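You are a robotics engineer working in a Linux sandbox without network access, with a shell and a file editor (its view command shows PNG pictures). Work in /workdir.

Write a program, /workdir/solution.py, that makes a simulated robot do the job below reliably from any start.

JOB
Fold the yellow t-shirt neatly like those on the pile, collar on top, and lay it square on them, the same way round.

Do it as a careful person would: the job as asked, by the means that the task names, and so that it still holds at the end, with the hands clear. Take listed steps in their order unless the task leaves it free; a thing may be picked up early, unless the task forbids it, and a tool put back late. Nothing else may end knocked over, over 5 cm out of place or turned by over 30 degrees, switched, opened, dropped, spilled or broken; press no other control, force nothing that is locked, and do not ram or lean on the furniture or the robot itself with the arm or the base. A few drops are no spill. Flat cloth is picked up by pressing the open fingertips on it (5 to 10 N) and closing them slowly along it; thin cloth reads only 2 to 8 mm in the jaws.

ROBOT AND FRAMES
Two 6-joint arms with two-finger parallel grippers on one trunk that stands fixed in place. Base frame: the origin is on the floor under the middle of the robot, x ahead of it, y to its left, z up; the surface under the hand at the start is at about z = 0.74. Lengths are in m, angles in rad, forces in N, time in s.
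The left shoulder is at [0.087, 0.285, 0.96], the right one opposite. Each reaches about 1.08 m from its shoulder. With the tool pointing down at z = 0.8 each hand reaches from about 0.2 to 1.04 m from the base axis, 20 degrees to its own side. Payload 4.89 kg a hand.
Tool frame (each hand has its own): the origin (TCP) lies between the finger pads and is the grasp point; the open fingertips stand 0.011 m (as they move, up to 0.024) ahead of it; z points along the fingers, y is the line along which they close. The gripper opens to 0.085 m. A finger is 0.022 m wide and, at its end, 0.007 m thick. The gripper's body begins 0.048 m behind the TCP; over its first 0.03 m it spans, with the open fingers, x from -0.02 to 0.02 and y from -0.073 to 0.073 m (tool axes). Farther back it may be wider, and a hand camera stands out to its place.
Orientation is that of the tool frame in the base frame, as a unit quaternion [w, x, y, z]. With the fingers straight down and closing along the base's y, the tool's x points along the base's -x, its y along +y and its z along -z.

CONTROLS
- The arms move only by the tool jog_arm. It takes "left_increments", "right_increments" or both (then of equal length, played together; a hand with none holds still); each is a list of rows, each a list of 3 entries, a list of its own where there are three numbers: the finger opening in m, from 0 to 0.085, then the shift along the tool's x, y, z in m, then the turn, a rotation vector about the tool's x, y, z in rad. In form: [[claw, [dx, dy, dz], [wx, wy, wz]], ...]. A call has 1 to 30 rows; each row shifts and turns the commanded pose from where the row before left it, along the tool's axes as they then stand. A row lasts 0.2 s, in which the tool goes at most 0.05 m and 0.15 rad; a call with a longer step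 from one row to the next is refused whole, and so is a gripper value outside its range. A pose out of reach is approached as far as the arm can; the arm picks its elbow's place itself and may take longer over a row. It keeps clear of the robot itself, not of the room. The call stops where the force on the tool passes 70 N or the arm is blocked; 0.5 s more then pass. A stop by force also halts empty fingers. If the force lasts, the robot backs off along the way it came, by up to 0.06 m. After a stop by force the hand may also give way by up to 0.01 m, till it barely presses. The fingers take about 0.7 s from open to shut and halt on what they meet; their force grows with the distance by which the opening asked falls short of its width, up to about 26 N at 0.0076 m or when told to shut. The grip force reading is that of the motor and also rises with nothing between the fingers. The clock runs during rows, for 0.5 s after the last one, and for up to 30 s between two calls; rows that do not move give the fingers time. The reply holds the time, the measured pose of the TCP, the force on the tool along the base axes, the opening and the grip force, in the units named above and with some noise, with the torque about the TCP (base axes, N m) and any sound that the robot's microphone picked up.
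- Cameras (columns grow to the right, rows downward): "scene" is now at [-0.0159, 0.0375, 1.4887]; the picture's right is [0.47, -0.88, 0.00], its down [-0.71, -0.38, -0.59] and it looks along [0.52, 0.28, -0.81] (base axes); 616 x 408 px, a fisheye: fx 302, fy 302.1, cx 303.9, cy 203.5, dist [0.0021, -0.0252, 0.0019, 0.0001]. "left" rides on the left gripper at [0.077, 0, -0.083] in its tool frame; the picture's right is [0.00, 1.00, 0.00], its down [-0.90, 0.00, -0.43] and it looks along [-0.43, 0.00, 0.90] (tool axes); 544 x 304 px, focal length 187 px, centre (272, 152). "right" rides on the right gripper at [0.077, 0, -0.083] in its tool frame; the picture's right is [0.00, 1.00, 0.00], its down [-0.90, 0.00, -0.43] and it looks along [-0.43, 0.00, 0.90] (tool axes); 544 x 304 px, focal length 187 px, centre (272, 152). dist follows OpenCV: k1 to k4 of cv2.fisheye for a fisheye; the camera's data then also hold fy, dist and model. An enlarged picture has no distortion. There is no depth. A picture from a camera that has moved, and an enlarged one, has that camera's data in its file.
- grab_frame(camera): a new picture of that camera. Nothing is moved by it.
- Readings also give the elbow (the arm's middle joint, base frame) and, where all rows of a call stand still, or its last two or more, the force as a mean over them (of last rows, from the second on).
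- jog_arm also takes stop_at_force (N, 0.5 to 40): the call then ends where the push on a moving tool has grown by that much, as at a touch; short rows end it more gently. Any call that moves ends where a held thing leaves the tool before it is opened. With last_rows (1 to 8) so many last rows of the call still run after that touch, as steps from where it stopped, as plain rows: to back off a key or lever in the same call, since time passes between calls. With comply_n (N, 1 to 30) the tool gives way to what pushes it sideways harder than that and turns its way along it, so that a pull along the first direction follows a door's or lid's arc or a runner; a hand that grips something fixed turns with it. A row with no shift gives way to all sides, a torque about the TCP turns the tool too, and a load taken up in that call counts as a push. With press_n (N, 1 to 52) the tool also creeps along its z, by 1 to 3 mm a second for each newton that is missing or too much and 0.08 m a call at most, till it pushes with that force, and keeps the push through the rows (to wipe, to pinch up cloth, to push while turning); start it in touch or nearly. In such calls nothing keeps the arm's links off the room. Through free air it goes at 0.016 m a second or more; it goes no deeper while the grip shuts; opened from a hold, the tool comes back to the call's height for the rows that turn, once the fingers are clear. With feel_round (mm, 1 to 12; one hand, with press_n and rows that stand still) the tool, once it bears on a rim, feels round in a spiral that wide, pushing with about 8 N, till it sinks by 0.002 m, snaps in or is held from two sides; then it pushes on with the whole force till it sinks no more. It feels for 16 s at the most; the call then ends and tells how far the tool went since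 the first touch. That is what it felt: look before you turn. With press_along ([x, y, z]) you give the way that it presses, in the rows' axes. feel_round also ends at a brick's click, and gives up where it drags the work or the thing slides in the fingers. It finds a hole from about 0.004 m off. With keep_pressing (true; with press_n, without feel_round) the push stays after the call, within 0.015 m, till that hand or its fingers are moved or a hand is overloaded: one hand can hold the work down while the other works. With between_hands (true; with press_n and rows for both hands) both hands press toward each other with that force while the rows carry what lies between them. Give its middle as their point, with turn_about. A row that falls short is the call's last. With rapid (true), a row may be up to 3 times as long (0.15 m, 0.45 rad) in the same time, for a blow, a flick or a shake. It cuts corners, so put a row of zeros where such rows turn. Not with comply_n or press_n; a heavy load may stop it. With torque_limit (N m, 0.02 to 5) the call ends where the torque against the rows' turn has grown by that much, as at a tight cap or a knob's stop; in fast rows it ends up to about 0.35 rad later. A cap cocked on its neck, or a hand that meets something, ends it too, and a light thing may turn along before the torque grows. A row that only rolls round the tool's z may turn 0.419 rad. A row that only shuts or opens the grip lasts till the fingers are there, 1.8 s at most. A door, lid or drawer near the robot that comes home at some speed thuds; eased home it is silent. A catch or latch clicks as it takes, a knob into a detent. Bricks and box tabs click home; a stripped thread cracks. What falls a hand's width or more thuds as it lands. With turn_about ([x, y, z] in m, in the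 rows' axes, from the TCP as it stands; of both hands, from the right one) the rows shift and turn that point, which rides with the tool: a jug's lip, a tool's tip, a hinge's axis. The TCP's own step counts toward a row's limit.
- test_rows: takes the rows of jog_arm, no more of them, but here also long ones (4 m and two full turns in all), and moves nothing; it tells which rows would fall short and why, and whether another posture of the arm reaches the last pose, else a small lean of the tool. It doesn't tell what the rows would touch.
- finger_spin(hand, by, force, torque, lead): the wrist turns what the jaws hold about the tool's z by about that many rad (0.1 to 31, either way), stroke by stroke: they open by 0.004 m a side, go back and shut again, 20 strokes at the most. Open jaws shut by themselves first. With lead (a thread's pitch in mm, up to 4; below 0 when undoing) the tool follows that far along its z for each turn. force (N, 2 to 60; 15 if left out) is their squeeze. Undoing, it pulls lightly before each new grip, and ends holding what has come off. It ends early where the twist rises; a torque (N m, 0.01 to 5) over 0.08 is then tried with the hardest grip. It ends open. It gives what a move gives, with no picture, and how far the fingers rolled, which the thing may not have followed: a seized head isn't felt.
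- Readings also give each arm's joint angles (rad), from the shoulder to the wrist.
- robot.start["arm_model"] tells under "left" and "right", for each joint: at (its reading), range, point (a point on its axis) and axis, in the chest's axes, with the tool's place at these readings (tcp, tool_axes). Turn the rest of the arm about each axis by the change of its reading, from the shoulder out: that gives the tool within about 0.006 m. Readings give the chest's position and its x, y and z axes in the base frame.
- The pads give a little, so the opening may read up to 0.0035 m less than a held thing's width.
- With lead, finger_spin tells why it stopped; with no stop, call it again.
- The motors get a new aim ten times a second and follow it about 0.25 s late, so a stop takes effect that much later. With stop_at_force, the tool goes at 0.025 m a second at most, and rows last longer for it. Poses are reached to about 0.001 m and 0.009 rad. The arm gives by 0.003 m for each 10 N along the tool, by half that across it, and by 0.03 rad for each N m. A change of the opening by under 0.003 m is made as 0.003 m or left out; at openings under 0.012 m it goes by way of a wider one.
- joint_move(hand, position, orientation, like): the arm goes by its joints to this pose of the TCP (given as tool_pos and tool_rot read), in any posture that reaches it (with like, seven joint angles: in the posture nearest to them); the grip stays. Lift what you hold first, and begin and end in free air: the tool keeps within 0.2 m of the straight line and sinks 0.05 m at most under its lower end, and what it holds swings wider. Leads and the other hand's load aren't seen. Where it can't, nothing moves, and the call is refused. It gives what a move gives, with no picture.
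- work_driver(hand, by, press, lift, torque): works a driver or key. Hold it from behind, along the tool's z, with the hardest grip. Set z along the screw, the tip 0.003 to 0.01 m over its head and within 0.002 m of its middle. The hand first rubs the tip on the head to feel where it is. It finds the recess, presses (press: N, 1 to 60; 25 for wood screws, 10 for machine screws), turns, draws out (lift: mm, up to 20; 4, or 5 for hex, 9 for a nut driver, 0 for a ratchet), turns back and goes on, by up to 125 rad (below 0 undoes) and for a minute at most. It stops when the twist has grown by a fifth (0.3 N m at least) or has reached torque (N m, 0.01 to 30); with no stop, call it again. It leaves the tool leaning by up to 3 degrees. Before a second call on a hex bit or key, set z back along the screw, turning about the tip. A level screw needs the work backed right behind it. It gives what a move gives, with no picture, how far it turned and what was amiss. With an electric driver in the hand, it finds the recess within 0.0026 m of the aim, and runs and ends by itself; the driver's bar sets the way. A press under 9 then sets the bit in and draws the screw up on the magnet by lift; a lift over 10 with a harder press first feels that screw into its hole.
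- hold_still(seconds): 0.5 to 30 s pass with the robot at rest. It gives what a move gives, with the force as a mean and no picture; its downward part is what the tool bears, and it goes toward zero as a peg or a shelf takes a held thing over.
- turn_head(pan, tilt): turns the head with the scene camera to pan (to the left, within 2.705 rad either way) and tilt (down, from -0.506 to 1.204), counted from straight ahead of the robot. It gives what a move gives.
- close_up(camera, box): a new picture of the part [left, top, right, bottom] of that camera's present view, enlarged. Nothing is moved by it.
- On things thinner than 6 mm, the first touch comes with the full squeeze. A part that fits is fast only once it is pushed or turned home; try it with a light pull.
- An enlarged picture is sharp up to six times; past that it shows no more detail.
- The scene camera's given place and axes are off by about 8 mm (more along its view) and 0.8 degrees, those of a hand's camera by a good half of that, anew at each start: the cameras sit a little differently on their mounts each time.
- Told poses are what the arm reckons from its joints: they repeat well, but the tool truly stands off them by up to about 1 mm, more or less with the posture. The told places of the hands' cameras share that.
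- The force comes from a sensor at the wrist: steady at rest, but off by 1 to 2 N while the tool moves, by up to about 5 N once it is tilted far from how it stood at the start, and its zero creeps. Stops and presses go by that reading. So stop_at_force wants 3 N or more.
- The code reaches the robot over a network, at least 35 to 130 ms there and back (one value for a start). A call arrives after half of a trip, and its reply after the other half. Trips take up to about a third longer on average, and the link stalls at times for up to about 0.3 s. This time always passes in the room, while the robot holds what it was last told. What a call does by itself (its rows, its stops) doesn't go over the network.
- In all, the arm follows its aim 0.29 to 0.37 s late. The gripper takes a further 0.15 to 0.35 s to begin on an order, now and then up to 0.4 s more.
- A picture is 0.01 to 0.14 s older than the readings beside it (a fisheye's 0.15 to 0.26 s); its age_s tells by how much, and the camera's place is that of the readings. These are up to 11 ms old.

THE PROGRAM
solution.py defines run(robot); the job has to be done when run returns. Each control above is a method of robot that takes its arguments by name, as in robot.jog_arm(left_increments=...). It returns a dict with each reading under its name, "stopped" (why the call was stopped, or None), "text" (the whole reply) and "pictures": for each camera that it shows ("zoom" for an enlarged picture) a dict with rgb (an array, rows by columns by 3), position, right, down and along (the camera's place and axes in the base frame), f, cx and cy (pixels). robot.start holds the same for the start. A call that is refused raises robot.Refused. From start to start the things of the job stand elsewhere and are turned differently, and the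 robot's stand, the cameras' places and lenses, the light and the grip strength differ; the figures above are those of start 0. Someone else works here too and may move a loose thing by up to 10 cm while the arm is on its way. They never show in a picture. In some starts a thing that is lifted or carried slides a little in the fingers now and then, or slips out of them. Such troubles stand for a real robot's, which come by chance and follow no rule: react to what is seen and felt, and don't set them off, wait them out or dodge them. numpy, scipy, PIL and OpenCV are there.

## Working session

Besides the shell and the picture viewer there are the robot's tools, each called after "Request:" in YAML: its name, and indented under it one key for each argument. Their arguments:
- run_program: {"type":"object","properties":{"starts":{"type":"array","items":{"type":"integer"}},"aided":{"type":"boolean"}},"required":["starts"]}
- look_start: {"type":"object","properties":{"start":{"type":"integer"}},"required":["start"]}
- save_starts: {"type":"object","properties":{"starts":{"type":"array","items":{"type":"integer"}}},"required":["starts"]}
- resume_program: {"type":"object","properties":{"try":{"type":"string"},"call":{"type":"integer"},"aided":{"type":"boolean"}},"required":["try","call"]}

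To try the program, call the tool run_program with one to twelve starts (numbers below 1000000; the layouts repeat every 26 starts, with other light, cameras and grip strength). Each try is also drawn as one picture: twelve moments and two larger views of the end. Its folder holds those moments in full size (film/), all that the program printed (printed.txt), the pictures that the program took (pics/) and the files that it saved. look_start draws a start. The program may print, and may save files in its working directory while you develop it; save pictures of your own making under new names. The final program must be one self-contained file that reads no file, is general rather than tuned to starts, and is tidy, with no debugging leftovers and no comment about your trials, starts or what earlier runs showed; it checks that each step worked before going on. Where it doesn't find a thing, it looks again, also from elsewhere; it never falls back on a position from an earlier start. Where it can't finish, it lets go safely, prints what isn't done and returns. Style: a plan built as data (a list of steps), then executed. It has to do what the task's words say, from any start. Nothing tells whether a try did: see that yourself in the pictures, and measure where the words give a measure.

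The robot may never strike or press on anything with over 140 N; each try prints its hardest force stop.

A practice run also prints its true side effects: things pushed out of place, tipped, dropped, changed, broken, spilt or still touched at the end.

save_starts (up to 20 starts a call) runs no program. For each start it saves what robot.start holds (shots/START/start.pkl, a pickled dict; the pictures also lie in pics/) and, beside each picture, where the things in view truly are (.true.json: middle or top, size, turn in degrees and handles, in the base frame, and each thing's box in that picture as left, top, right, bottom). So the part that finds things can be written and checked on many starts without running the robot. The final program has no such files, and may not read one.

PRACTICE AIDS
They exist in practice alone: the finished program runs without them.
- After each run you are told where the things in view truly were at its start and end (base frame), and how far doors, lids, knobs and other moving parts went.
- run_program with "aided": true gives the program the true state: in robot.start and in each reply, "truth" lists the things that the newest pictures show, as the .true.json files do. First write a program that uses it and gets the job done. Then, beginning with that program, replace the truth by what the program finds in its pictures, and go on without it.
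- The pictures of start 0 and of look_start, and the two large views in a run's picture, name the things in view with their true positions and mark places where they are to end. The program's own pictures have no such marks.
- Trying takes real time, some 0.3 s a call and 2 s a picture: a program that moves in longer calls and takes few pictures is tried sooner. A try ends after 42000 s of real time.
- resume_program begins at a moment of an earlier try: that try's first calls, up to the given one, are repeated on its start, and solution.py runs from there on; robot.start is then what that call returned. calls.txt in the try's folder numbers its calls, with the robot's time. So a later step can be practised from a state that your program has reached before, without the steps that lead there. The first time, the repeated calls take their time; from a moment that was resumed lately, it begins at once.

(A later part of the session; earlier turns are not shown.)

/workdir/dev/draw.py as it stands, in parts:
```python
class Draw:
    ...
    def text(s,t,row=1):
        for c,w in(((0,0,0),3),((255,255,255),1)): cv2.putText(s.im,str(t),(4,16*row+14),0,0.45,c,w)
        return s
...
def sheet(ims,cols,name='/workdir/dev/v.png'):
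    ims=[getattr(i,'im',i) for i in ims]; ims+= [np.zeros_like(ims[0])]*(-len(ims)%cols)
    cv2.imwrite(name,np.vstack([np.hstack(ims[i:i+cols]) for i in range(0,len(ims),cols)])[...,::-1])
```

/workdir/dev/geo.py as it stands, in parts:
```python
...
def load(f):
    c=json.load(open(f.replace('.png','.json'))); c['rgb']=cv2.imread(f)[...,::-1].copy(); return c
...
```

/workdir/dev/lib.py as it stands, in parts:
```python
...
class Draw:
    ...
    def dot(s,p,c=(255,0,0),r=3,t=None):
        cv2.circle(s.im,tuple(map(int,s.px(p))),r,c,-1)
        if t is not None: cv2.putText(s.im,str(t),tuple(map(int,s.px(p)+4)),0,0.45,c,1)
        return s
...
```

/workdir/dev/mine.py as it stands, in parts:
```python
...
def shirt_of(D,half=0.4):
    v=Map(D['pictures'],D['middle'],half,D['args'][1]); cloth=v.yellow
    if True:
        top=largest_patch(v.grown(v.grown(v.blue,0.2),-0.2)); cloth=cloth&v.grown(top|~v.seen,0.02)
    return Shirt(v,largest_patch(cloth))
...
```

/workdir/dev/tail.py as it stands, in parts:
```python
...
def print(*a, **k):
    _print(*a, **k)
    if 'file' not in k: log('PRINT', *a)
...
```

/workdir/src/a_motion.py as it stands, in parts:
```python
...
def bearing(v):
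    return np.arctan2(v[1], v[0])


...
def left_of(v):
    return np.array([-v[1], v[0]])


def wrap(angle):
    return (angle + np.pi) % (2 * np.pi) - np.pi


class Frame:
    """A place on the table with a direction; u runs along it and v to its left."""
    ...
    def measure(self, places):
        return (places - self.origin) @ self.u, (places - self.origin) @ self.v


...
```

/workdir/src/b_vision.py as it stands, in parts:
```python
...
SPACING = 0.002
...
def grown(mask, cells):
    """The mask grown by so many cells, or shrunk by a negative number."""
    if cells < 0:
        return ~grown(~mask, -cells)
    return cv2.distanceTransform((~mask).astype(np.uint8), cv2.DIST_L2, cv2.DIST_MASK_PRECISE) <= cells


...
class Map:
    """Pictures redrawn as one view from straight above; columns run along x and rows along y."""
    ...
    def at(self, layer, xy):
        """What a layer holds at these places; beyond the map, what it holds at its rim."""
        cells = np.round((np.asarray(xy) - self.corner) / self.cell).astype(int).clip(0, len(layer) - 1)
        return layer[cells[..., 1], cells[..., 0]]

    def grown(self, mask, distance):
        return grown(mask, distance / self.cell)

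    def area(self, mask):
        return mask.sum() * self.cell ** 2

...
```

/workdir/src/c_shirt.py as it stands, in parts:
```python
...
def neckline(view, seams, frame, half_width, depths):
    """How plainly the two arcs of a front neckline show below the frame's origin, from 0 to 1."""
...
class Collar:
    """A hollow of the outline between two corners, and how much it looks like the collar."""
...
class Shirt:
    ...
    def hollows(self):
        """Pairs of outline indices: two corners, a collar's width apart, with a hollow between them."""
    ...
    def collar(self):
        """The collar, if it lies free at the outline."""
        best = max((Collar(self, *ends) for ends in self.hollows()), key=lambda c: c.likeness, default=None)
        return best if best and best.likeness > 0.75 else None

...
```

View /workdir/dev/v.png

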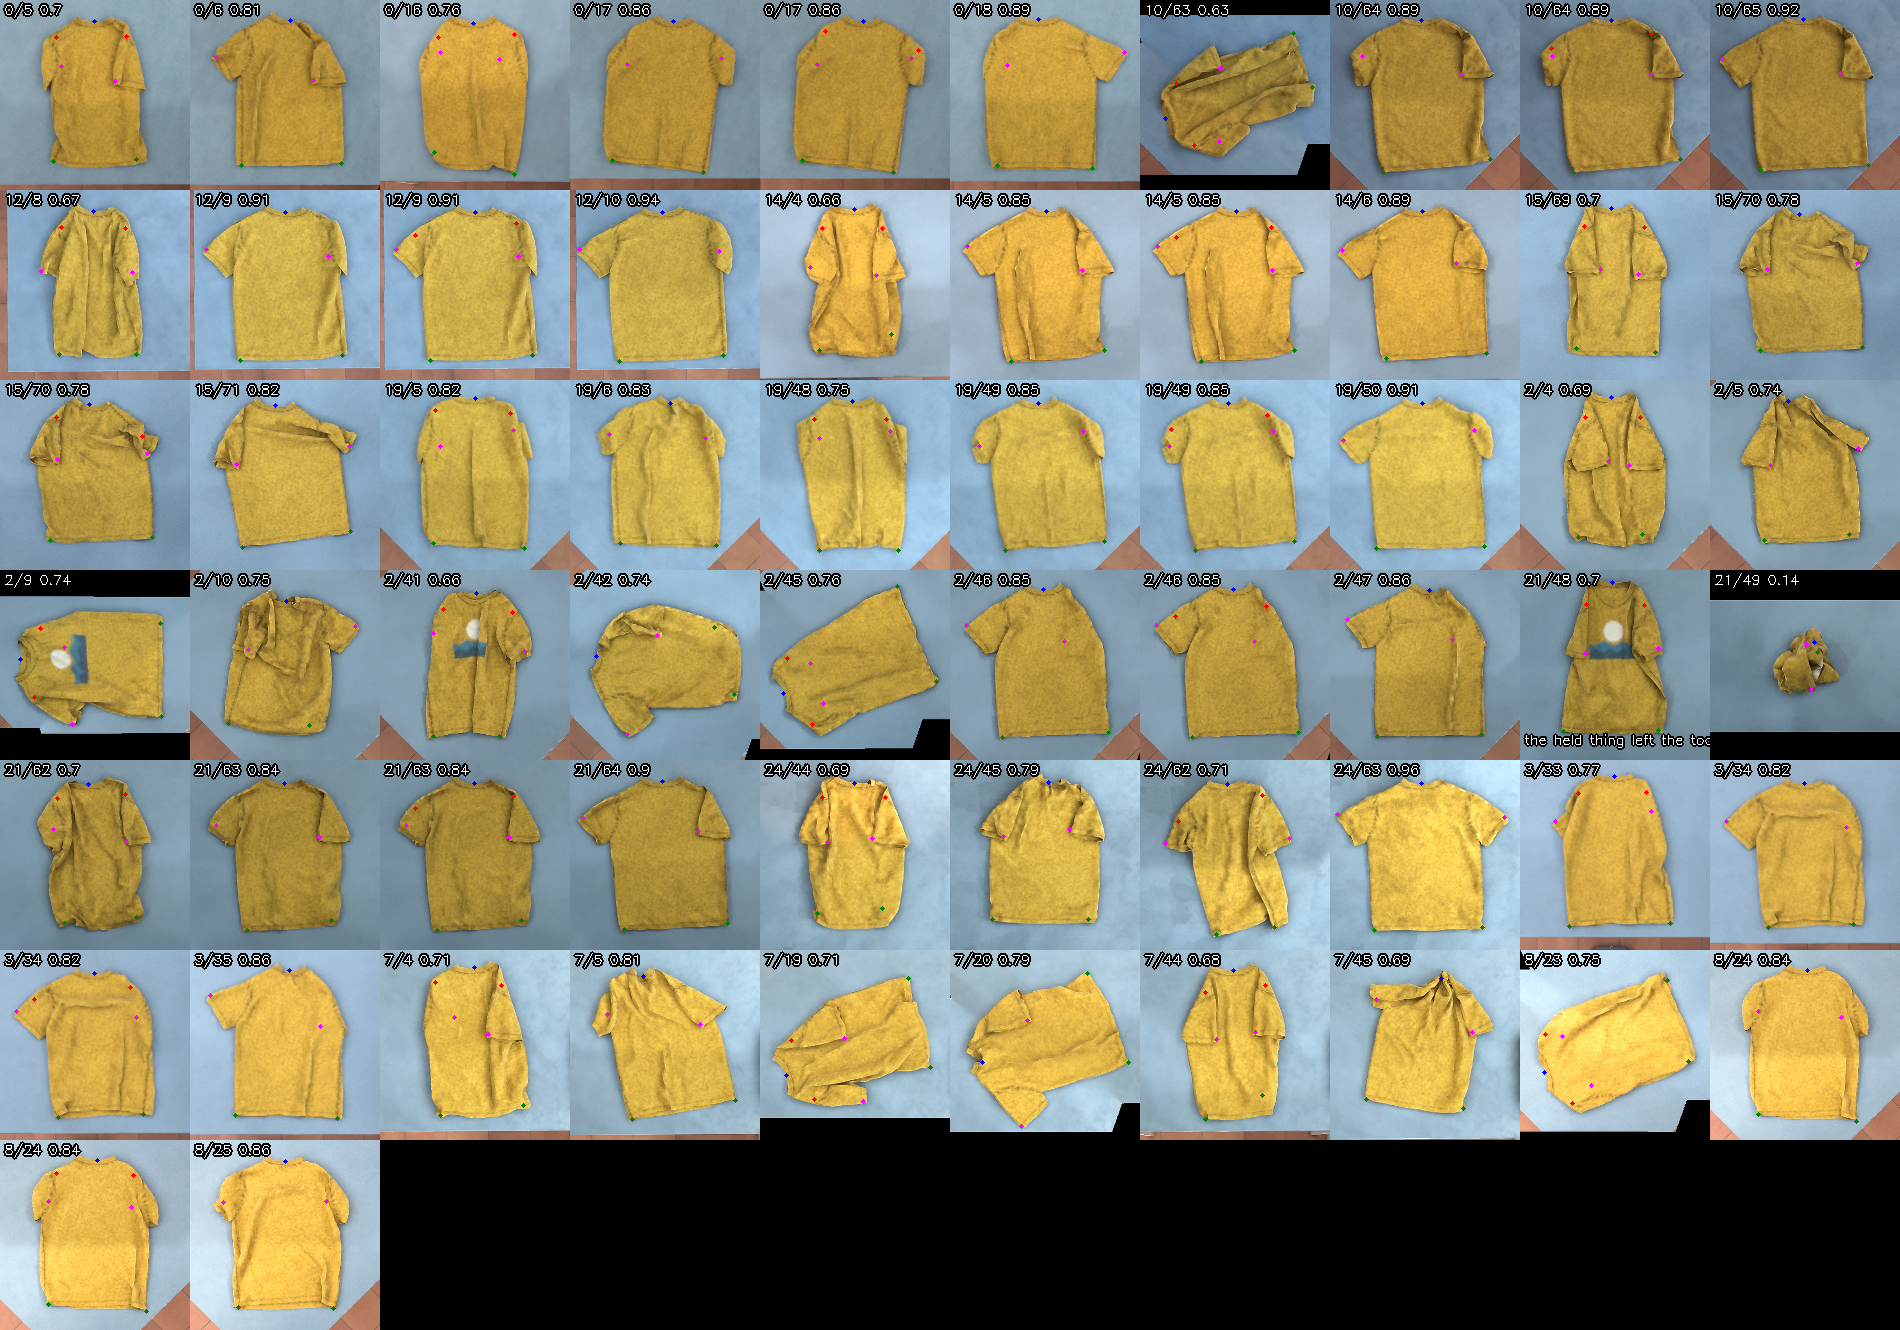

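```bash
cd /workdir && mkdir -p dev/cache && cat > dev/c1.py <<'EOF'
__name__='x'; exec(open('/workdir/dev/mine.py').read())
from multiprocessing import Pool
def one(f):
    D=pickle.load(open(f,'rb'))
    if not D['tee']: return None
    try: s=shirt_of(D,0.33)
    except Exception as e: return None
    t=D['tee']; n=np.array(t['neck'][:2])
    d=np.linalg.norm(s.outline-n,axis=1).min(); inside=bool(s.view.at(s.mask,n))
    H=[(np.linalg.norm(c.frame.origin-n),c.likeness,c.face_up) for c in (Collar(s,*e) for e in s.hollows())]
    return f,d,inside,H,t['lies_open']
import __main__; __main__.one=one; one.__module__='__main__'
fs=sorted(f for f in glob.glob('runs/020_*/look*') if 'spread' in f or 'flat' in f)
with Pool(2) as p: R=[r for r in p.map(one,fs) if r]
pickle.dump(R,open('dev/cache/c1.pkl','wb'))
vis=[r for r in R if not r[2] or r[1]<0.006]
print(len(R),'neck at outline',len(vis),'with true hollow',sum(any(h[0]<0.02 for h in r[3]) for r in vis))
for th in (0.5,0.6,0.75,0.85):
    tp=fp=0
    for r in R:
        if r[3]:
            b=max(r[3],key=lambda h:h[1])
            if b[1]>th: tp+=b[0]<0.02; fp+=b[0]>=0.02
    print(th,tp,fp)
EOF
time python3 dev/c1.py
```

```text
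581 neck at outline 280 with true hollow 152
0.5 142 71
0.6 137 46
0.75 129 22
0.85 113 14
real	0m13.972s
user	0m25.372s
sys	0m1.379s
```

```bash
cd /workdir && cat > dev/c2.py <<'EOF'
__name__='x'; exec(open('/workdir/dev/mine.py').read())
R=pickle.load(open('dev/cache/c1.pkl','rb')); kind=sys.argv[1]; ims=[]
for f,d,inside,H,op in R:
    b=max(H,key=lambda h:h[1]) if H else (1,0,0)
    if kind=='miss' and not((not inside or d<0.006) and not(b[1]>0.75 and b[0]<0.02)): continue
    if kind=='fp' and not(b[1]>0.75 and b[0]>=0.02): continue
    D=pickle.load(open(f,'rb')); n=np.array(D['tee']['neck'][:2]); s=shirt_of(D,0.33)
    if kind=='fp': C=s.collar(); c=C.frame.origin
    else: c=n
    dd=Draw(Map(D['pictures'],c,0.11,cell=0.001),150).dot(n,(0,0,255),1)
    dd.text(f.split('start')[1].split('_')[0].replace('look','')+' '+' '.join('%.2f'%h[1] for h in H if h[0]<0.02 or kind=='fp' and h[1]>0.75),0)
    ims.append(dd)
print(len(ims)); sheet(ims[:108],12)
EOF
python3 dev/c2.py miss
```

```text
154
```

View /workdir/dev/v.png

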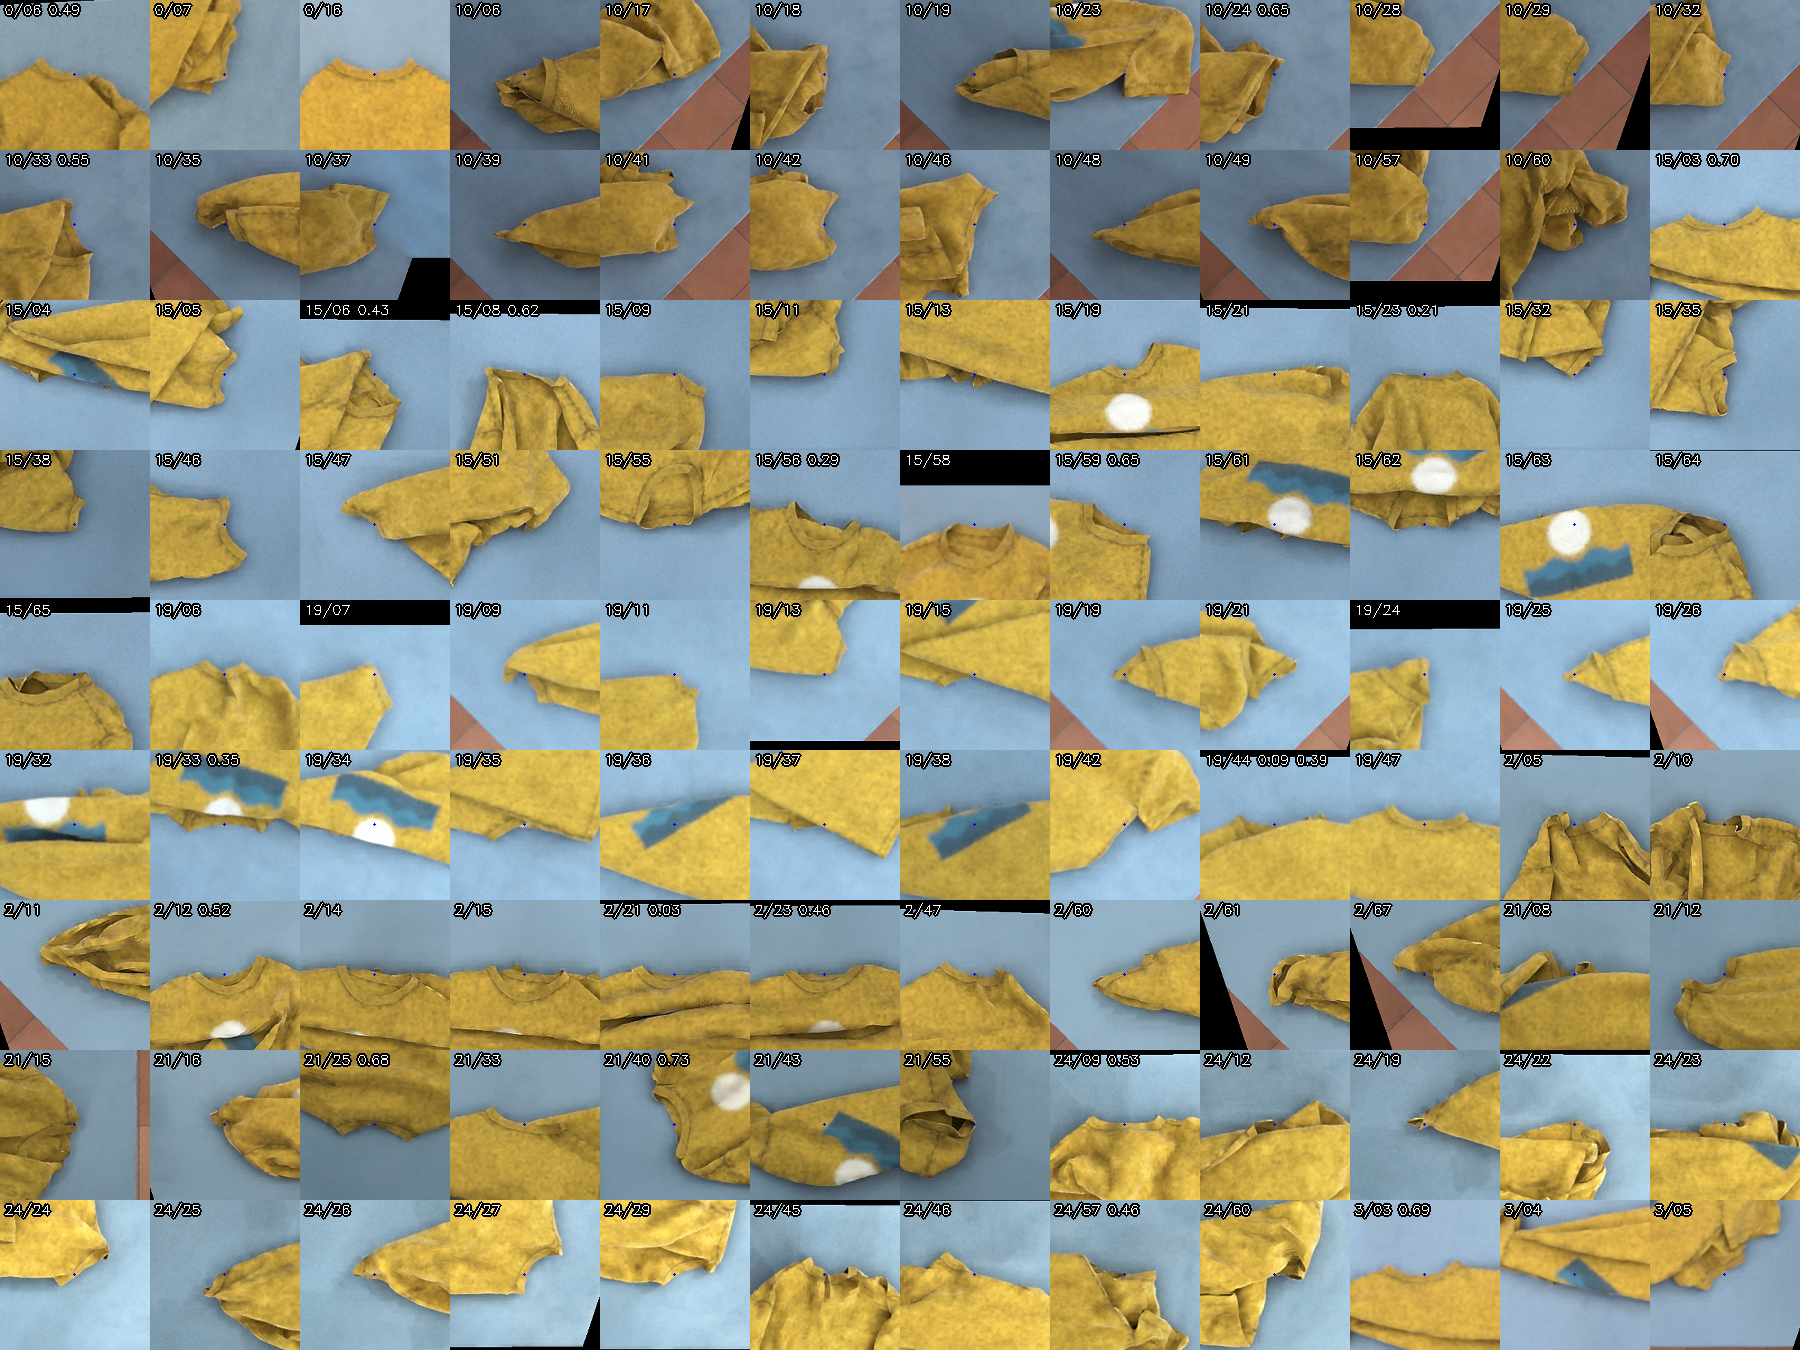

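```bash
cd /workdir && cat > dev/c3.py <<'EOF'
__name__='x'; exec(open('/workdir/dev/mine.py').read())
from multiprocessing import Pool
def hollows(self):
    outline, count = self.outline, len(self.outline)
    before, after = outline - np.roll(outline, 4, 0), np.roll(outline, -4, 0) - outline
    bend = wrap(bearing(after.T) - bearing(before.T))
    corners = np.flatnonzero((bend > 0.25) & (bend == maximum_filter1d(bend, 7, mode="wrap")))
    for first, second in itertools.permutations(corners, 2):
        steps, chord = (second - first) % count, outline[second] - outline[first]
        width = np.linalg.norm(chord)
        if 0.065 < width < 0.125 and steps * SPACING < 1.6 * width:
            depth = (outline[(first + np.arange(steps)) % count] - outline[first]) @ left_of(chord / width)
            if depth.min() > -0.004 and 0.004 < depth.max() < 0.045:
                yield first, second
def feats(s,right,left):
    view,outline=s.view,s.outline; n=len(outline)
    chord=outline[left]-outline[right]; width=np.linalg.norm(chord)
    fr=Frame((outline[left]+outline[right])/2,-left_of(chord)); steps=(left-right)%n
    mid=(right+np.arange(steps//6,steps-steps//6))%n
    ribs=[view.at(s.seams,outline[mid]-d*s.normals[mid]).mean() for d in np.arange(0.005,0.031,0.001)]
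    u,v=fr.measure(outline[(right+np.arange(steps+1))%n]); prof=1-(2*v/width)**2
    depth=-(u@prof)/(prof@prof); res=np.sqrt(np.mean((u+depth*prof)**2))
    sh=[[fr.measure(outline[(e+sd*k)%n]) for k in (6,15,30)] for e,sd in((left,1),(right,-1))]
    drops=[[-p[0] for p in q] for q in sh]; outs=[[abs(p[1])-width/2 for p in q] for q in sh]
    U,W=fr.measure(view.xy); chest=view.pale&view.grown(s.mask,0.01)&(abs(U+0.135)<0.05)&(abs(W)<0.05)
    disc=view.area(view.grown(chest,-0.004)); anyw=view.area(view.grown(view.pale&view.grown(s.mask,0.01),-0.004))
    nl=neckline(view,s.seams,fr,width/2,np.arange(0.04,0.075,0.003))
    return dict(o=fr.origin,u=fr.u,width=width,arc=steps*SPACING,ribs=ribs,depth=depth,res=res,drops=drops,outs=outs,disc=disc,anyw=anyw,nl=nl,ends=(right,left))
def one(f):
    D=pickle.load(open(f,'rb'))
    if not D['tee']: return None
    s=shirt_of(D,0.33)
    return f,np.array(D['tee']['neck'][:2]),[feats(s,*e) for e in hollows(s)]
import __main__; __main__.one=one; one.__module__='__main__'
fs=sorted(f for f in glob.glob('runs/02*/look*') if 'spread' in f or 'flat' in f)
with Pool(2) as p: R=[r for r in p.map(one,fs) if r]
pickle.dump(R,open('dev/cache/c3.pkl','wb'))
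EOF
cat > dev/c4.py <<'EOF'
import pickle,numpy as np
from scipy.optimize import minimize
np.set_printoptions(precision=4,suppress=True,linewidth=170)
R=pickle.load(open('dev/cache/c3.pkl','rb'))
H=[(i,h,np.linalg.norm(h['o']-n)) for i,(f,n,hs) in enumerate(R) for h in hs]
P=[h for i,h,d in H if d<0.008]; N=[h for i,h,d in H if d>0.035]; print(len(P),len(N))
for k in('width','arc','depth','res','nl','disc'):
    print(k,np.percentile([h[k] for h in P],[2,10,50,90,98]),np.percentile([h[k] for h in N],[2,10,50,90,98]))
for k in('drops','outs'): print(k,np.percentile(np.array([h[k] for h in P]).reshape(-1,3),[5,50,95],axis=0),np.percentile(np.array([h[k] for h in N]).reshape(-1,3),[5,50,95],axis=0),sep='\n')
print(np.mean([h['ribs'] for h in P],0)); print(np.mean([h['ribs'] for h in N],0))
def F(h):
    d=np.array(h['drops']); o=np.array(h['outs'])
    return [1,max(h['ribs'][6:13]),abs(h['width']-0.102)*100,h['res']*1000,min(h['depth'],0.014)*100,max(h['depth']-0.022,0)*100,abs(d[:,1]-0.022).sum()*100,abs(o[:,2]-0.042).clip(0,0.04).sum()*100,h['nl'],h['disc']>3e-4,(h['anyw']>3e-4)&(h['disc']<=3e-4),np.mean(h['ribs'][17:])]
X=np.array([F(h) for h in P+N],float); y=np.r_[np.ones(len(P)),np.zeros(len(N))]
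for use in ([0,1,2],[0,1,2,3,4],[0,1,2,3,4,6],[0,1,2,3,4,6,7],[0,1,2,3,4,6,9],[0,1,2,3,4,6,8,9,11],list(range(12))):
    w=minimize(lambda w:np.logaddexp(0,-(2*y-1)*(X[:,use]@w)).sum()+0.02*w[1:]@w[1:],np.zeros(len(use))).x
    out=[]
    for th in(-2,-1,0,1):
        tp=fp=0
        for f,n,hs in R:
            if hs:
                sc=[np.array(F(h))[use]@w for h in hs]; b=hs[np.argmax(sc)]
                if max(sc)>th: d=np.linalg.norm(b['o']-n); tp+=d<0.02; fp+=d>=0.02
        out.append((th,int(tp),int(fp)))
    print(use,w,out)
EOF
time python3 dev/c3.py && python3 dev/c4.py
```

```text
41 1306
width [0.0713 0.0794 0.0996 0.1101 0.1136] [0.0661 0.07   0.0916 0.118  0.1233]
arc [0.0732 0.082  0.102  0.116  0.1168] [0.072 0.078 0.102 0.134 0.156]
depth [0.003  0.0035 0.0063 0.0109 0.0117] [0.0007 0.0025 0.0086 0.0226 0.0305]
res [0.0005 0.0006 0.0009 0.0024 0.0036] [0.0008 0.0014 0.0033 0.0076 0.0126]
nl [0.1428 0.187  0.3329 0.6581 0.7333] [0.0653 0.1267 0.2719 0.4689 0.581 ]
disc [0.     0.     0.     0.0001 0.0017] [0.     0.     0.     0.     0.0001]
drops
[[ 0.0025  0.0023 -0.0022]
 [ 0.0073  0.0161  0.0324]
 [ 0.0109  0.0276  0.0519]]
[[-0.0057 -0.0127 -0.0229]
 [ 0.0039  0.0111  0.0271]
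 [ 0.0112  0.0284  0.0562]]
outs
[[0.0032 0.0042 0.0036]
 [0.0092 0.0242 0.0481]
 [0.0116 0.0289 0.0572]]
[[ 0.0002 -0.0018 -0.0054]
 [ 0.0106  0.025   0.0456]
 [ 0.0119  0.0296  0.059 ]]
[0.1802 0.2029 0.248  0.3044 0.4736 0.7083 0.7921 0.8077 0.7641 0.7193 0.5838 0.398  0.3    0.2262 0.2079 0.1995 0.1811 0.1744 0.1706 0.1598 0.1642 0.1631 0.1695 0.1747
 0.1824 0.1898]
[0.2676 0.2778 0.2848 0.2864 0.2894 0.2874 0.2781 0.2676 0.2517 0.2407 0.2267 0.2179 0.2091 0.202  0.1993 0.1947 0.1938 0.1921 0.1891 0.1866 0.1836 0.1837 0.1808 0.1797
 0.177  0.1754]
[0, 1, 2] [-8.2889  9.5603 -0.7388] [(-2, 140, 48), (-1, 127, 27), (0, 95, 12), (1, 27, 2)]
[0, 1, 2, 3, 4] [-4.7555  7.63   -0.6964 -1.1043  0.2614] [(-2, 143, 39), (-1, 128, 20), (0, 116, 10), (1, 84, 3)]
[0, 1, 2, 3, 4, 6] [-3.9831  7.546  -0.6631 -1.0289  0.5167 -0.5529] [(-2, 144, 40), (-1, 133, 18), (0, 113, 10), (1, 89, 5)]
[0, 1, 2, 3, 4, 6, 7] [-2.69    7.3579 -0.6314 -0.9628  0.1281 -0.5955 -0.3403] [(-2, 143, 34), (-1, 127, 15), (0, 113, 9), (1, 95, 4)]
[0, 1, 2, 3, 4, 6, 9] [-3.9757  7.5323 -0.6604 -1.0266  0.5065 -0.5539  0.1208] [(-2, 144, 40), (-1, 133, 17), (0, 114, 10), (1, 89, 5)]
[0, 1, 2, 3, 4, 6, 8, 9, 11] [-4.3541  7.2059 -0.7171 -1.0565  0.3021 -0.527   2.7319 -0.1343 -0.4921] [(-2, 142, 43), (-1, 131, 17), (0, 116, 9), (1, 89, 5)]
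[0, 1, 2, 3, 4, 5, 6, 7, 8, 9, 10, 11] [-3.442   7.1645 -0.6875 -0.9406  0.1252 -2.4461 -0.5385 -0.3107  2.9143 -0.402  -2.7465 -0.781 ] [(-2, 143, 34), (-1, 126, 16), (0, 113, 11), (1, 96, 6)]
real	0m21.206s
user	0m40.545s
sys	0m1.171s
```

```bash
cd /workdir && sed -i 's/if d<0.008\]/if d<0.016 and h["width"]>0.075]/' dev/c4.py && python3 dev/c4.py
```

```text
167 1306
width [0.0779 0.0858 0.0995 0.1101 0.1182] [0.0661 0.07   0.0916 0.118  0.1233]
arc [0.082  0.0912 0.106  0.1148 0.1274] [0.072 0.078 0.102 0.134 0.156]
depth [0.0031 0.0053 0.0112 0.0157 0.0182] [0.0007 0.0025 0.0086 0.0226 0.0305]
res [0.0004 0.0005 0.0009 0.0022 0.0038] [0.0008 0.0014 0.0033 0.0076 0.0126]
nl [0.1356 0.1771 0.2863 0.6625 0.7828] [0.0653 0.1267 0.2719 0.4689 0.581 ]
disc [0.     0.     0.     0.0001 0.0018] [0.     0.     0.     0.     0.0001]
drops
[[ 0.0001 -0.0001  0.0003]
 [ 0.0069  0.0151  0.0288]
 [ 0.0105  0.0264  0.0514]]
[[-0.0057 -0.0127 -0.0229]
 [ 0.0039  0.0111  0.0271]
 [ 0.0112  0.0284  0.0562]]
outs
[[ 0.0049  0.0038 -0.0016]
 [ 0.0095  0.0252  0.0507]
 [ 0.0118  0.0291  0.0581]]
[[ 0.0002 -0.0018 -0.0054]
 [ 0.0106  0.025   0.0456]
 [ 0.0119  0.0296  0.059 ]]
[0.1475 0.1757 0.2206 0.2606 0.4229 0.6688 0.7733 0.813  0.7705 0.7297 0.5881 0.4227 0.3155 0.237  0.2142 0.2006 0.1806 0.165  0.1607 0.1485 0.1499 0.152  0.1594 0.164
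 0.171  0.1718]
[0.2676 0.2778 0.2848 0.2864 0.2894 0.2874 0.2781 0.2676 0.2517 0.2407 0.2267 0.2179 0.2091 0.202  0.1993 0.1947 0.1938 0.1921 0.1891 0.1866 0.1836 0.1837 0.1808 0.1797
 0.177  0.1754]
[0, 1, 2] [-6.1445  8.6879 -0.9712] [(-2, 148, 94), (-1, 142, 58), (0, 129, 31), (1, 102, 14)]
[0, 1, 2, 3, 4] [-3.921   6.7696 -0.8394 -1.1149  1.7017] [(-2, 153, 76), (-1, 148, 42), (0, 132, 20), (1, 118, 8)]
[0, 1, 2, 3, 4, 6] [-3.387   6.6931 -0.7981 -1.084   1.8586 -0.3373] [(-2, 152, 79), (-1, 151, 42), (0, 137, 20), (1, 118, 9)]
[0, 1, 2, 3, 4, 6, 7] [-3.3757  6.692  -0.7982 -1.0836  1.8556 -0.3373 -0.0029] [(-2, 152, 79), (-1, 151, 42), (0, 137, 20), (1, 118, 9)]
[0, 1, 2, 3, 4, 6, 9] [-3.4071  6.6693 -0.7966 -1.0629  1.8058 -0.3398  1.4701] [(-2, 154, 78), (-1, 152, 43), (0, 139, 18), (1, 119, 8)]
[0, 1, 2, 3, 4, 6, 8, 9, 11] [-3.3317  6.7207 -0.7906 -1.0474  1.8181 -0.3357 -0.2967  1.5225 -0.329 ] [(-2, 153, 81), (-1, 149, 44), (0, 137, 17), (1, 119, 9)]
[0, 1, 2, 3, 4, 5, 6, 7, 8, 9, 10, 11] [-3.413   6.6599 -0.8128 -1.0198  1.889  -3.9015 -0.3311  0.0062  0.1704  1.4573 -1.7686 -0.6223] [(-2, 154, 79), (-1, 148, 40), (0, 137, 18), (1, 122, 9)]
```

```bash
cd /workdir && for p in "7 44" "7 4" "24 44" "2 4" "19 5" "12 8" "24 62" "0 16"; do set -- $p; echo "== $p"; awk "/LOOK $2 /{f=1} /LOOK $(( $2 + 1 )) /{f=0} f" runs/020_start$1/log.txt | grep -E '#|PERFORM' | cut -c1-230 | tail -n +2 | head -6; done
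```

```text
== 7 44
[14147]   #362 t=1000.7 l:[0.892 0.156 0.891] F[-0.7, -0.5, 0.1] w0.03 r:[ 0.906 -0.017  0.893] F[0.1, -0.4, -0.5] w0.0296 
[14191]   #364 t=1003.6 l:[0.895 0.154 0.768] F[-1.3, -1.8, 5.1] w0.0034 r:[ 0.91  -0.018  0.769] F[-0.2, 1.3, 4.1] w0.0042 
[14340]   #365 t=1010.4 l:[0.897 0.194 0.797] F[-0.7, -12.7, -0.4] w0.0034 r:[ 0.896 -0.035  0.797] F[0.4, 12.2, -1.1] w0.0042 
[14381]   #366 t=1013.0 l:[0.946 0.201 0.894] F[-1.1, 0.0, -0.2] w0.0255 r:[ 0.942 -0.043  0.893] F[0.3, -0.5, -1.1] w0.0251 
[14390]   #367 t=1017.1 l:[0.629 0.079 1.114] F[0.1, -0.1, -0.4] w0.0851 r:[ 0.36  -0.311  1.022] F[0.1, -0.2, -0.8] w0.0251 
[14396]   #369 t=1019.1 l:[0.829 0.101 1.109] F[-1.6, -0.3, 0.3] w0.0851 r:[ 0.36  -0.311  1.022] F[-0.1, 0.3, -0.5] w0.0251 
== 7 4
[ 1243]   #29 t=67.6 l:[0.926 0.189 0.894] F[-0.8, -0.1, 0.0] w0.03 r:[ 0.911 -0.003  0.893] F[0.0, -0.7, 0.5] w0.0304 
[ 1329]   #31 t=71.5 l:[0.926 0.189 0.767] F[-0.3, -1.6, 3.6] w0.0034 r:[0.911 0.002 0.769] F[-0.2, 1.3, 4.0] w0.0046 
[ 1572]   #32 t=78.5 l:[0.898 0.196 0.797] F[-0.9, -11.4, 0.0] w0.0034 r:[ 0.896 -0.036  0.797] F[-0.7, 10.8, 0.3] w0.0046 
[ 1626]   #33 t=81.2 l:[0.947 0.201 0.895] F[-0.8, -0.4, 0.1] w0.0255 r:[ 0.943 -0.043  0.893] F[-0.2, -1.1, -0.7] w0.0255 
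[ 1636]   #34 t=86.2 l:[0.63  0.079 1.113] F[0.0, -0.1, -0.1] w0.0851 r:[ 0.361 -0.311  1.024] F[-0.5, -0.6, 0.1] w0.0255 
[ 1642]   #36 t=88.1 l:[0.829 0.101 1.109] F[-1.2, -0.6, 0.2] w0.0851 r:[ 0.361 -0.311  1.024] F[-0.9, -0.5, -0.4] w0.0255 
== 24 44
[14083]   #352 t=983.5 l:[0.738 0.096 0.895] F[0.8, -0.9, 0.4] w0.0305 r:[ 0.737 -0.086  0.894] F[0.2, 0.1, -0.7] w0.03 
[14157]   #354 t=987.8 l:[0.739 0.094 0.768] F[-0.3, -1.9, 7.6] w0.0027 r:[ 0.737 -0.084  0.767] F[-0.6, 0.4, 2.0] w0.004 
[14287]   #355 t=994.5 l:[0.718 0.119 0.796] F[0.0, -5.5, 0.4] w0.0027 r:[ 0.718 -0.12   0.795] F[-0.1, 4.6, -0.9] w0.004 
[14315]   #356 t=997.7 l:[0.769 0.12  0.893] F[0.5, -0.4, -0.1] w0.0248 r:[ 0.768 -0.122  0.892] F[0.2, -0.2, -1.0] w0.0248 
[14323]   #357 t=1001.6 l:[ 0.45  -0.002  1.112] F[0.9, -0.6, 0.3] w0.0853 r:[ 0.361 -0.312  1.025] F[0.7, 0.2, -1.4] w0.0248 
[14329]   #359 t=1003.6 l:[ 0.699 -0.     1.114] F[0.4, -1.1, 0.5] w0.0853 r:[ 0.361 -0.312  1.025] F[0.1, 0.2, -1.4] w0.0248 
== 2 4
[ 1310]   #29 t=63.2 l:[0.851 0.02  0.894] F[-0.1, -0.1, 0.1] w0.0304 r:[ 0.856 -0.134  0.895] F[-0.1, 0.7, 0.7] w0.03 
[ 1371]   #31 t=66.0 l:[0.852 0.021 0.768] F[-0.9, -1.0, 5.4] w0.0036 r:[ 0.855 -0.133  0.768] F[-1.0, 3.0, 7.0] w0.0036 
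[ 1584]   #32 t=72.8 l:[0.847 0.065 0.797] F[0.2, -16.1, -0.4] w0.0036 r:[ 0.848 -0.164  0.796] F[0.2, 15.7, 0.1] w0.0036 
[ 1643]   #33 t=76.2 l:[0.897 0.072 0.894] F[0.0, -0.3, 0.2] w0.0248 r:[ 0.898 -0.17   0.893] F[0.5, 0.4, -0.3] w0.0244 
[ 1653]   #34 t=80.8 l:[0.362 0.312 1.025] F[0.3, -0.3, -0.3] w0.0248 r:[ 0.581 -0.049  1.113] F[0.9, 0.3, -0.2] w0.0852 
[ 1661]   #36 t=82.6 l:[0.362 0.312 1.025] F[0.3, 0.4, -0.4] w0.0248 r:[ 0.796 -0.065  1.111] F[0.0, 0.2, 0.2] w0.0852 
== 19 5
[ 1508]   #40 t=85.3 l:[0.887 0.263 0.894] F[-0.4, -0.6, -0.6] w0.0304 r:[0.874 0.044 0.891] F[0.3, 0.3, -0.5] w0.03 
[ 1565]   #42 t=88.2 l:[0.886 0.263 0.766] F[-1.2, -2.3, 2.2] w0.0032 r:[0.875 0.048 0.767] F[1.2, 2.5, 2.4] w0.0036 
[ 1767]   #43 t=94.9 l:[0.848 0.268 0.795] F[-1.0, -7.5, -0.1] w0.0032 r:[0.846 0.032 0.795] F[0.9, 6.5, -0.8] w0.0032 
[ 1823]   #44 t=98.4 l:[0.899 0.271 0.892] F[0.0, -0.4, -0.6] w0.0252 r:[0.894 0.027 0.891] F[0.7, 0.7, -2.0] w0.0252 
[ 1835]   #45 t=102.4 l:[0.58  0.151 1.115] F[-0.4, 0.1, -0.3] w0.0852 r:[ 0.36  -0.31   1.022] F[0.6, 0.3, -1.0] w0.0252 
[ 1841]   #47 t=104.5 l:[0.813 0.156 1.114] F[-0.8, -0.1, -0.7] w0.0852 r:[ 0.361 -0.31   1.022] F[1.1, 0.3, -0.5] w0.0252 
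== 12 8
[ 2692]   #69 t=165.2 l:[ 0.905 -0.047  0.893] F[-1.0, 0.4, 0.2] w0.0296 r:[ 0.911 -0.231  0.894] F[0.2, -0.4, 0.0] w0.0301 
[ 2741]   #71 t=168.2 l:[ 0.906 -0.047  0.768] F[-0.7, 0.3, 2.1] w0.0019 r:[ 0.911 -0.232  0.768] F[-0.1, 0.7, 6.8] w0.0032 
[ 2891]   #72 t=174.9 l:[ 0.886 -0.018  0.794] F[-0.7, -1.7, 0.2] w0.0019 r:[ 0.888 -0.261  0.795] F[0.3, 1.5, 0.4] w0.0029 
[ 2937]   #73 t=178.0 l:[ 0.932 -0.017  0.891] F[-1.0, 0.3, -0.3] w0.0253 r:[ 0.938 -0.261  0.894] F[0.7, -0.2, 0.3] w0.0248 
[ 2947]   #74 t=182.8 l:[0.36  0.312 1.021] F[0.2, 0.1, 0.2] w0.0253 r:[ 0.619 -0.141  1.113] F[0.4, -0.6, -0.2] w0.0851 
[ 2952]   #76 t=184.6 l:[0.361 0.312 1.021] F[-0.1, 0.3, 0.4] w0.0253 r:[ 0.834 -0.152  1.111] F[0.5, -0.3, -0.1] w0.0851 
== 24 62
[18356]   #498 t=1383.1 l:[0.688 0.14  0.894] F[0.2, -1.5, 0.5] w0.0295 r:[ 0.761 -0.098  0.894] F[-0.5, -0.2, -1.1] w0.0305 
[18465]   #500 t=1390.0 l:[0.689 0.14  0.766] F[-0.1, -2.1, 5.0] w0.0035 r:[ 0.76  -0.097  0.767] F[-0.1, 0.3, 1.7] w0.0025 
[18566]   #501 t=1396.7 l:[0.68  0.179 0.795] F[-0.1, -2.7, 0.5] w0.0032 r:[ 0.717 -0.121  0.794] F[-0.6, 1.7, -0.8] w0.0025 
[18588]   #502 t=1399.2 l:[0.73  0.179 0.894] F[0.3, -1.0, 0.2] w0.0253 r:[ 0.768 -0.121  0.893] F[-0.2, 0.1, -1.3] w0.0253 
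[18595]   #503 t=1403.1 l:[ 0.451 -0.001  1.114] F[0.3, -1.0, 0.2] w0.0853 r:[ 0.36  -0.309  1.022] F[0.0, -0.1, -1.0] w0.0253 
[18601]   #505 t=1406.0 l:[ 0.699 -0.     1.115] F[0.2, -0.5, 0.3] w0.0853 r:[ 0.36  -0.309  1.022] F[-0.2, 0.2, -1.0] w0.0253 
== 0 16
[ 5064]   #132 t=359.6 l:[0.911 0.099 0.896] F[-0.2, 0.2, 0.5] w0.03 r:[ 0.922 -0.117  0.894] F[0.5, -0.3, 0.2] w0.0295 
[ 5097]   #134 t=362.3 l:[0.912 0.098 0.767] F[-0.6, 0.0, 4.0] w0.0031 r:[ 0.923 -0.116  0.767] F[0.3, 0.4, 2.1] w0.0024 
[ 5261]   #135 t=369.0 l:[0.886 0.118 0.798] F[-1.1, -4.6, 0.0] w0.0031 r:[ 0.887 -0.119  0.796] F[0.1, 4.8, 0.0] w0.0024 
[ 5308]   #136 t=372.4 l:[0.936 0.121 0.892] F[-0.7, 0.0, 0.8] w0.0252 r:[ 0.935 -0.122  0.893] F[0.4, 0.0, 0.2] w0.0257 
[ 5317]   #137 t=376.4 l:[ 0.619 -0.001  1.114] F[0.3, -0.1, -0.4] w0.0852 r:[ 0.36  -0.309  1.024] F[0.3, -0.4, -0.3] w0.0257 
[ 5323]   #139 t=379.1 l:[0.82  0.026 1.11 ] F[0.1, -0.3, 0.3] w0.0852 r:[ 0.36  -0.309  1.024] F[0.1, -0.5, -0.2] w0.0257 
```

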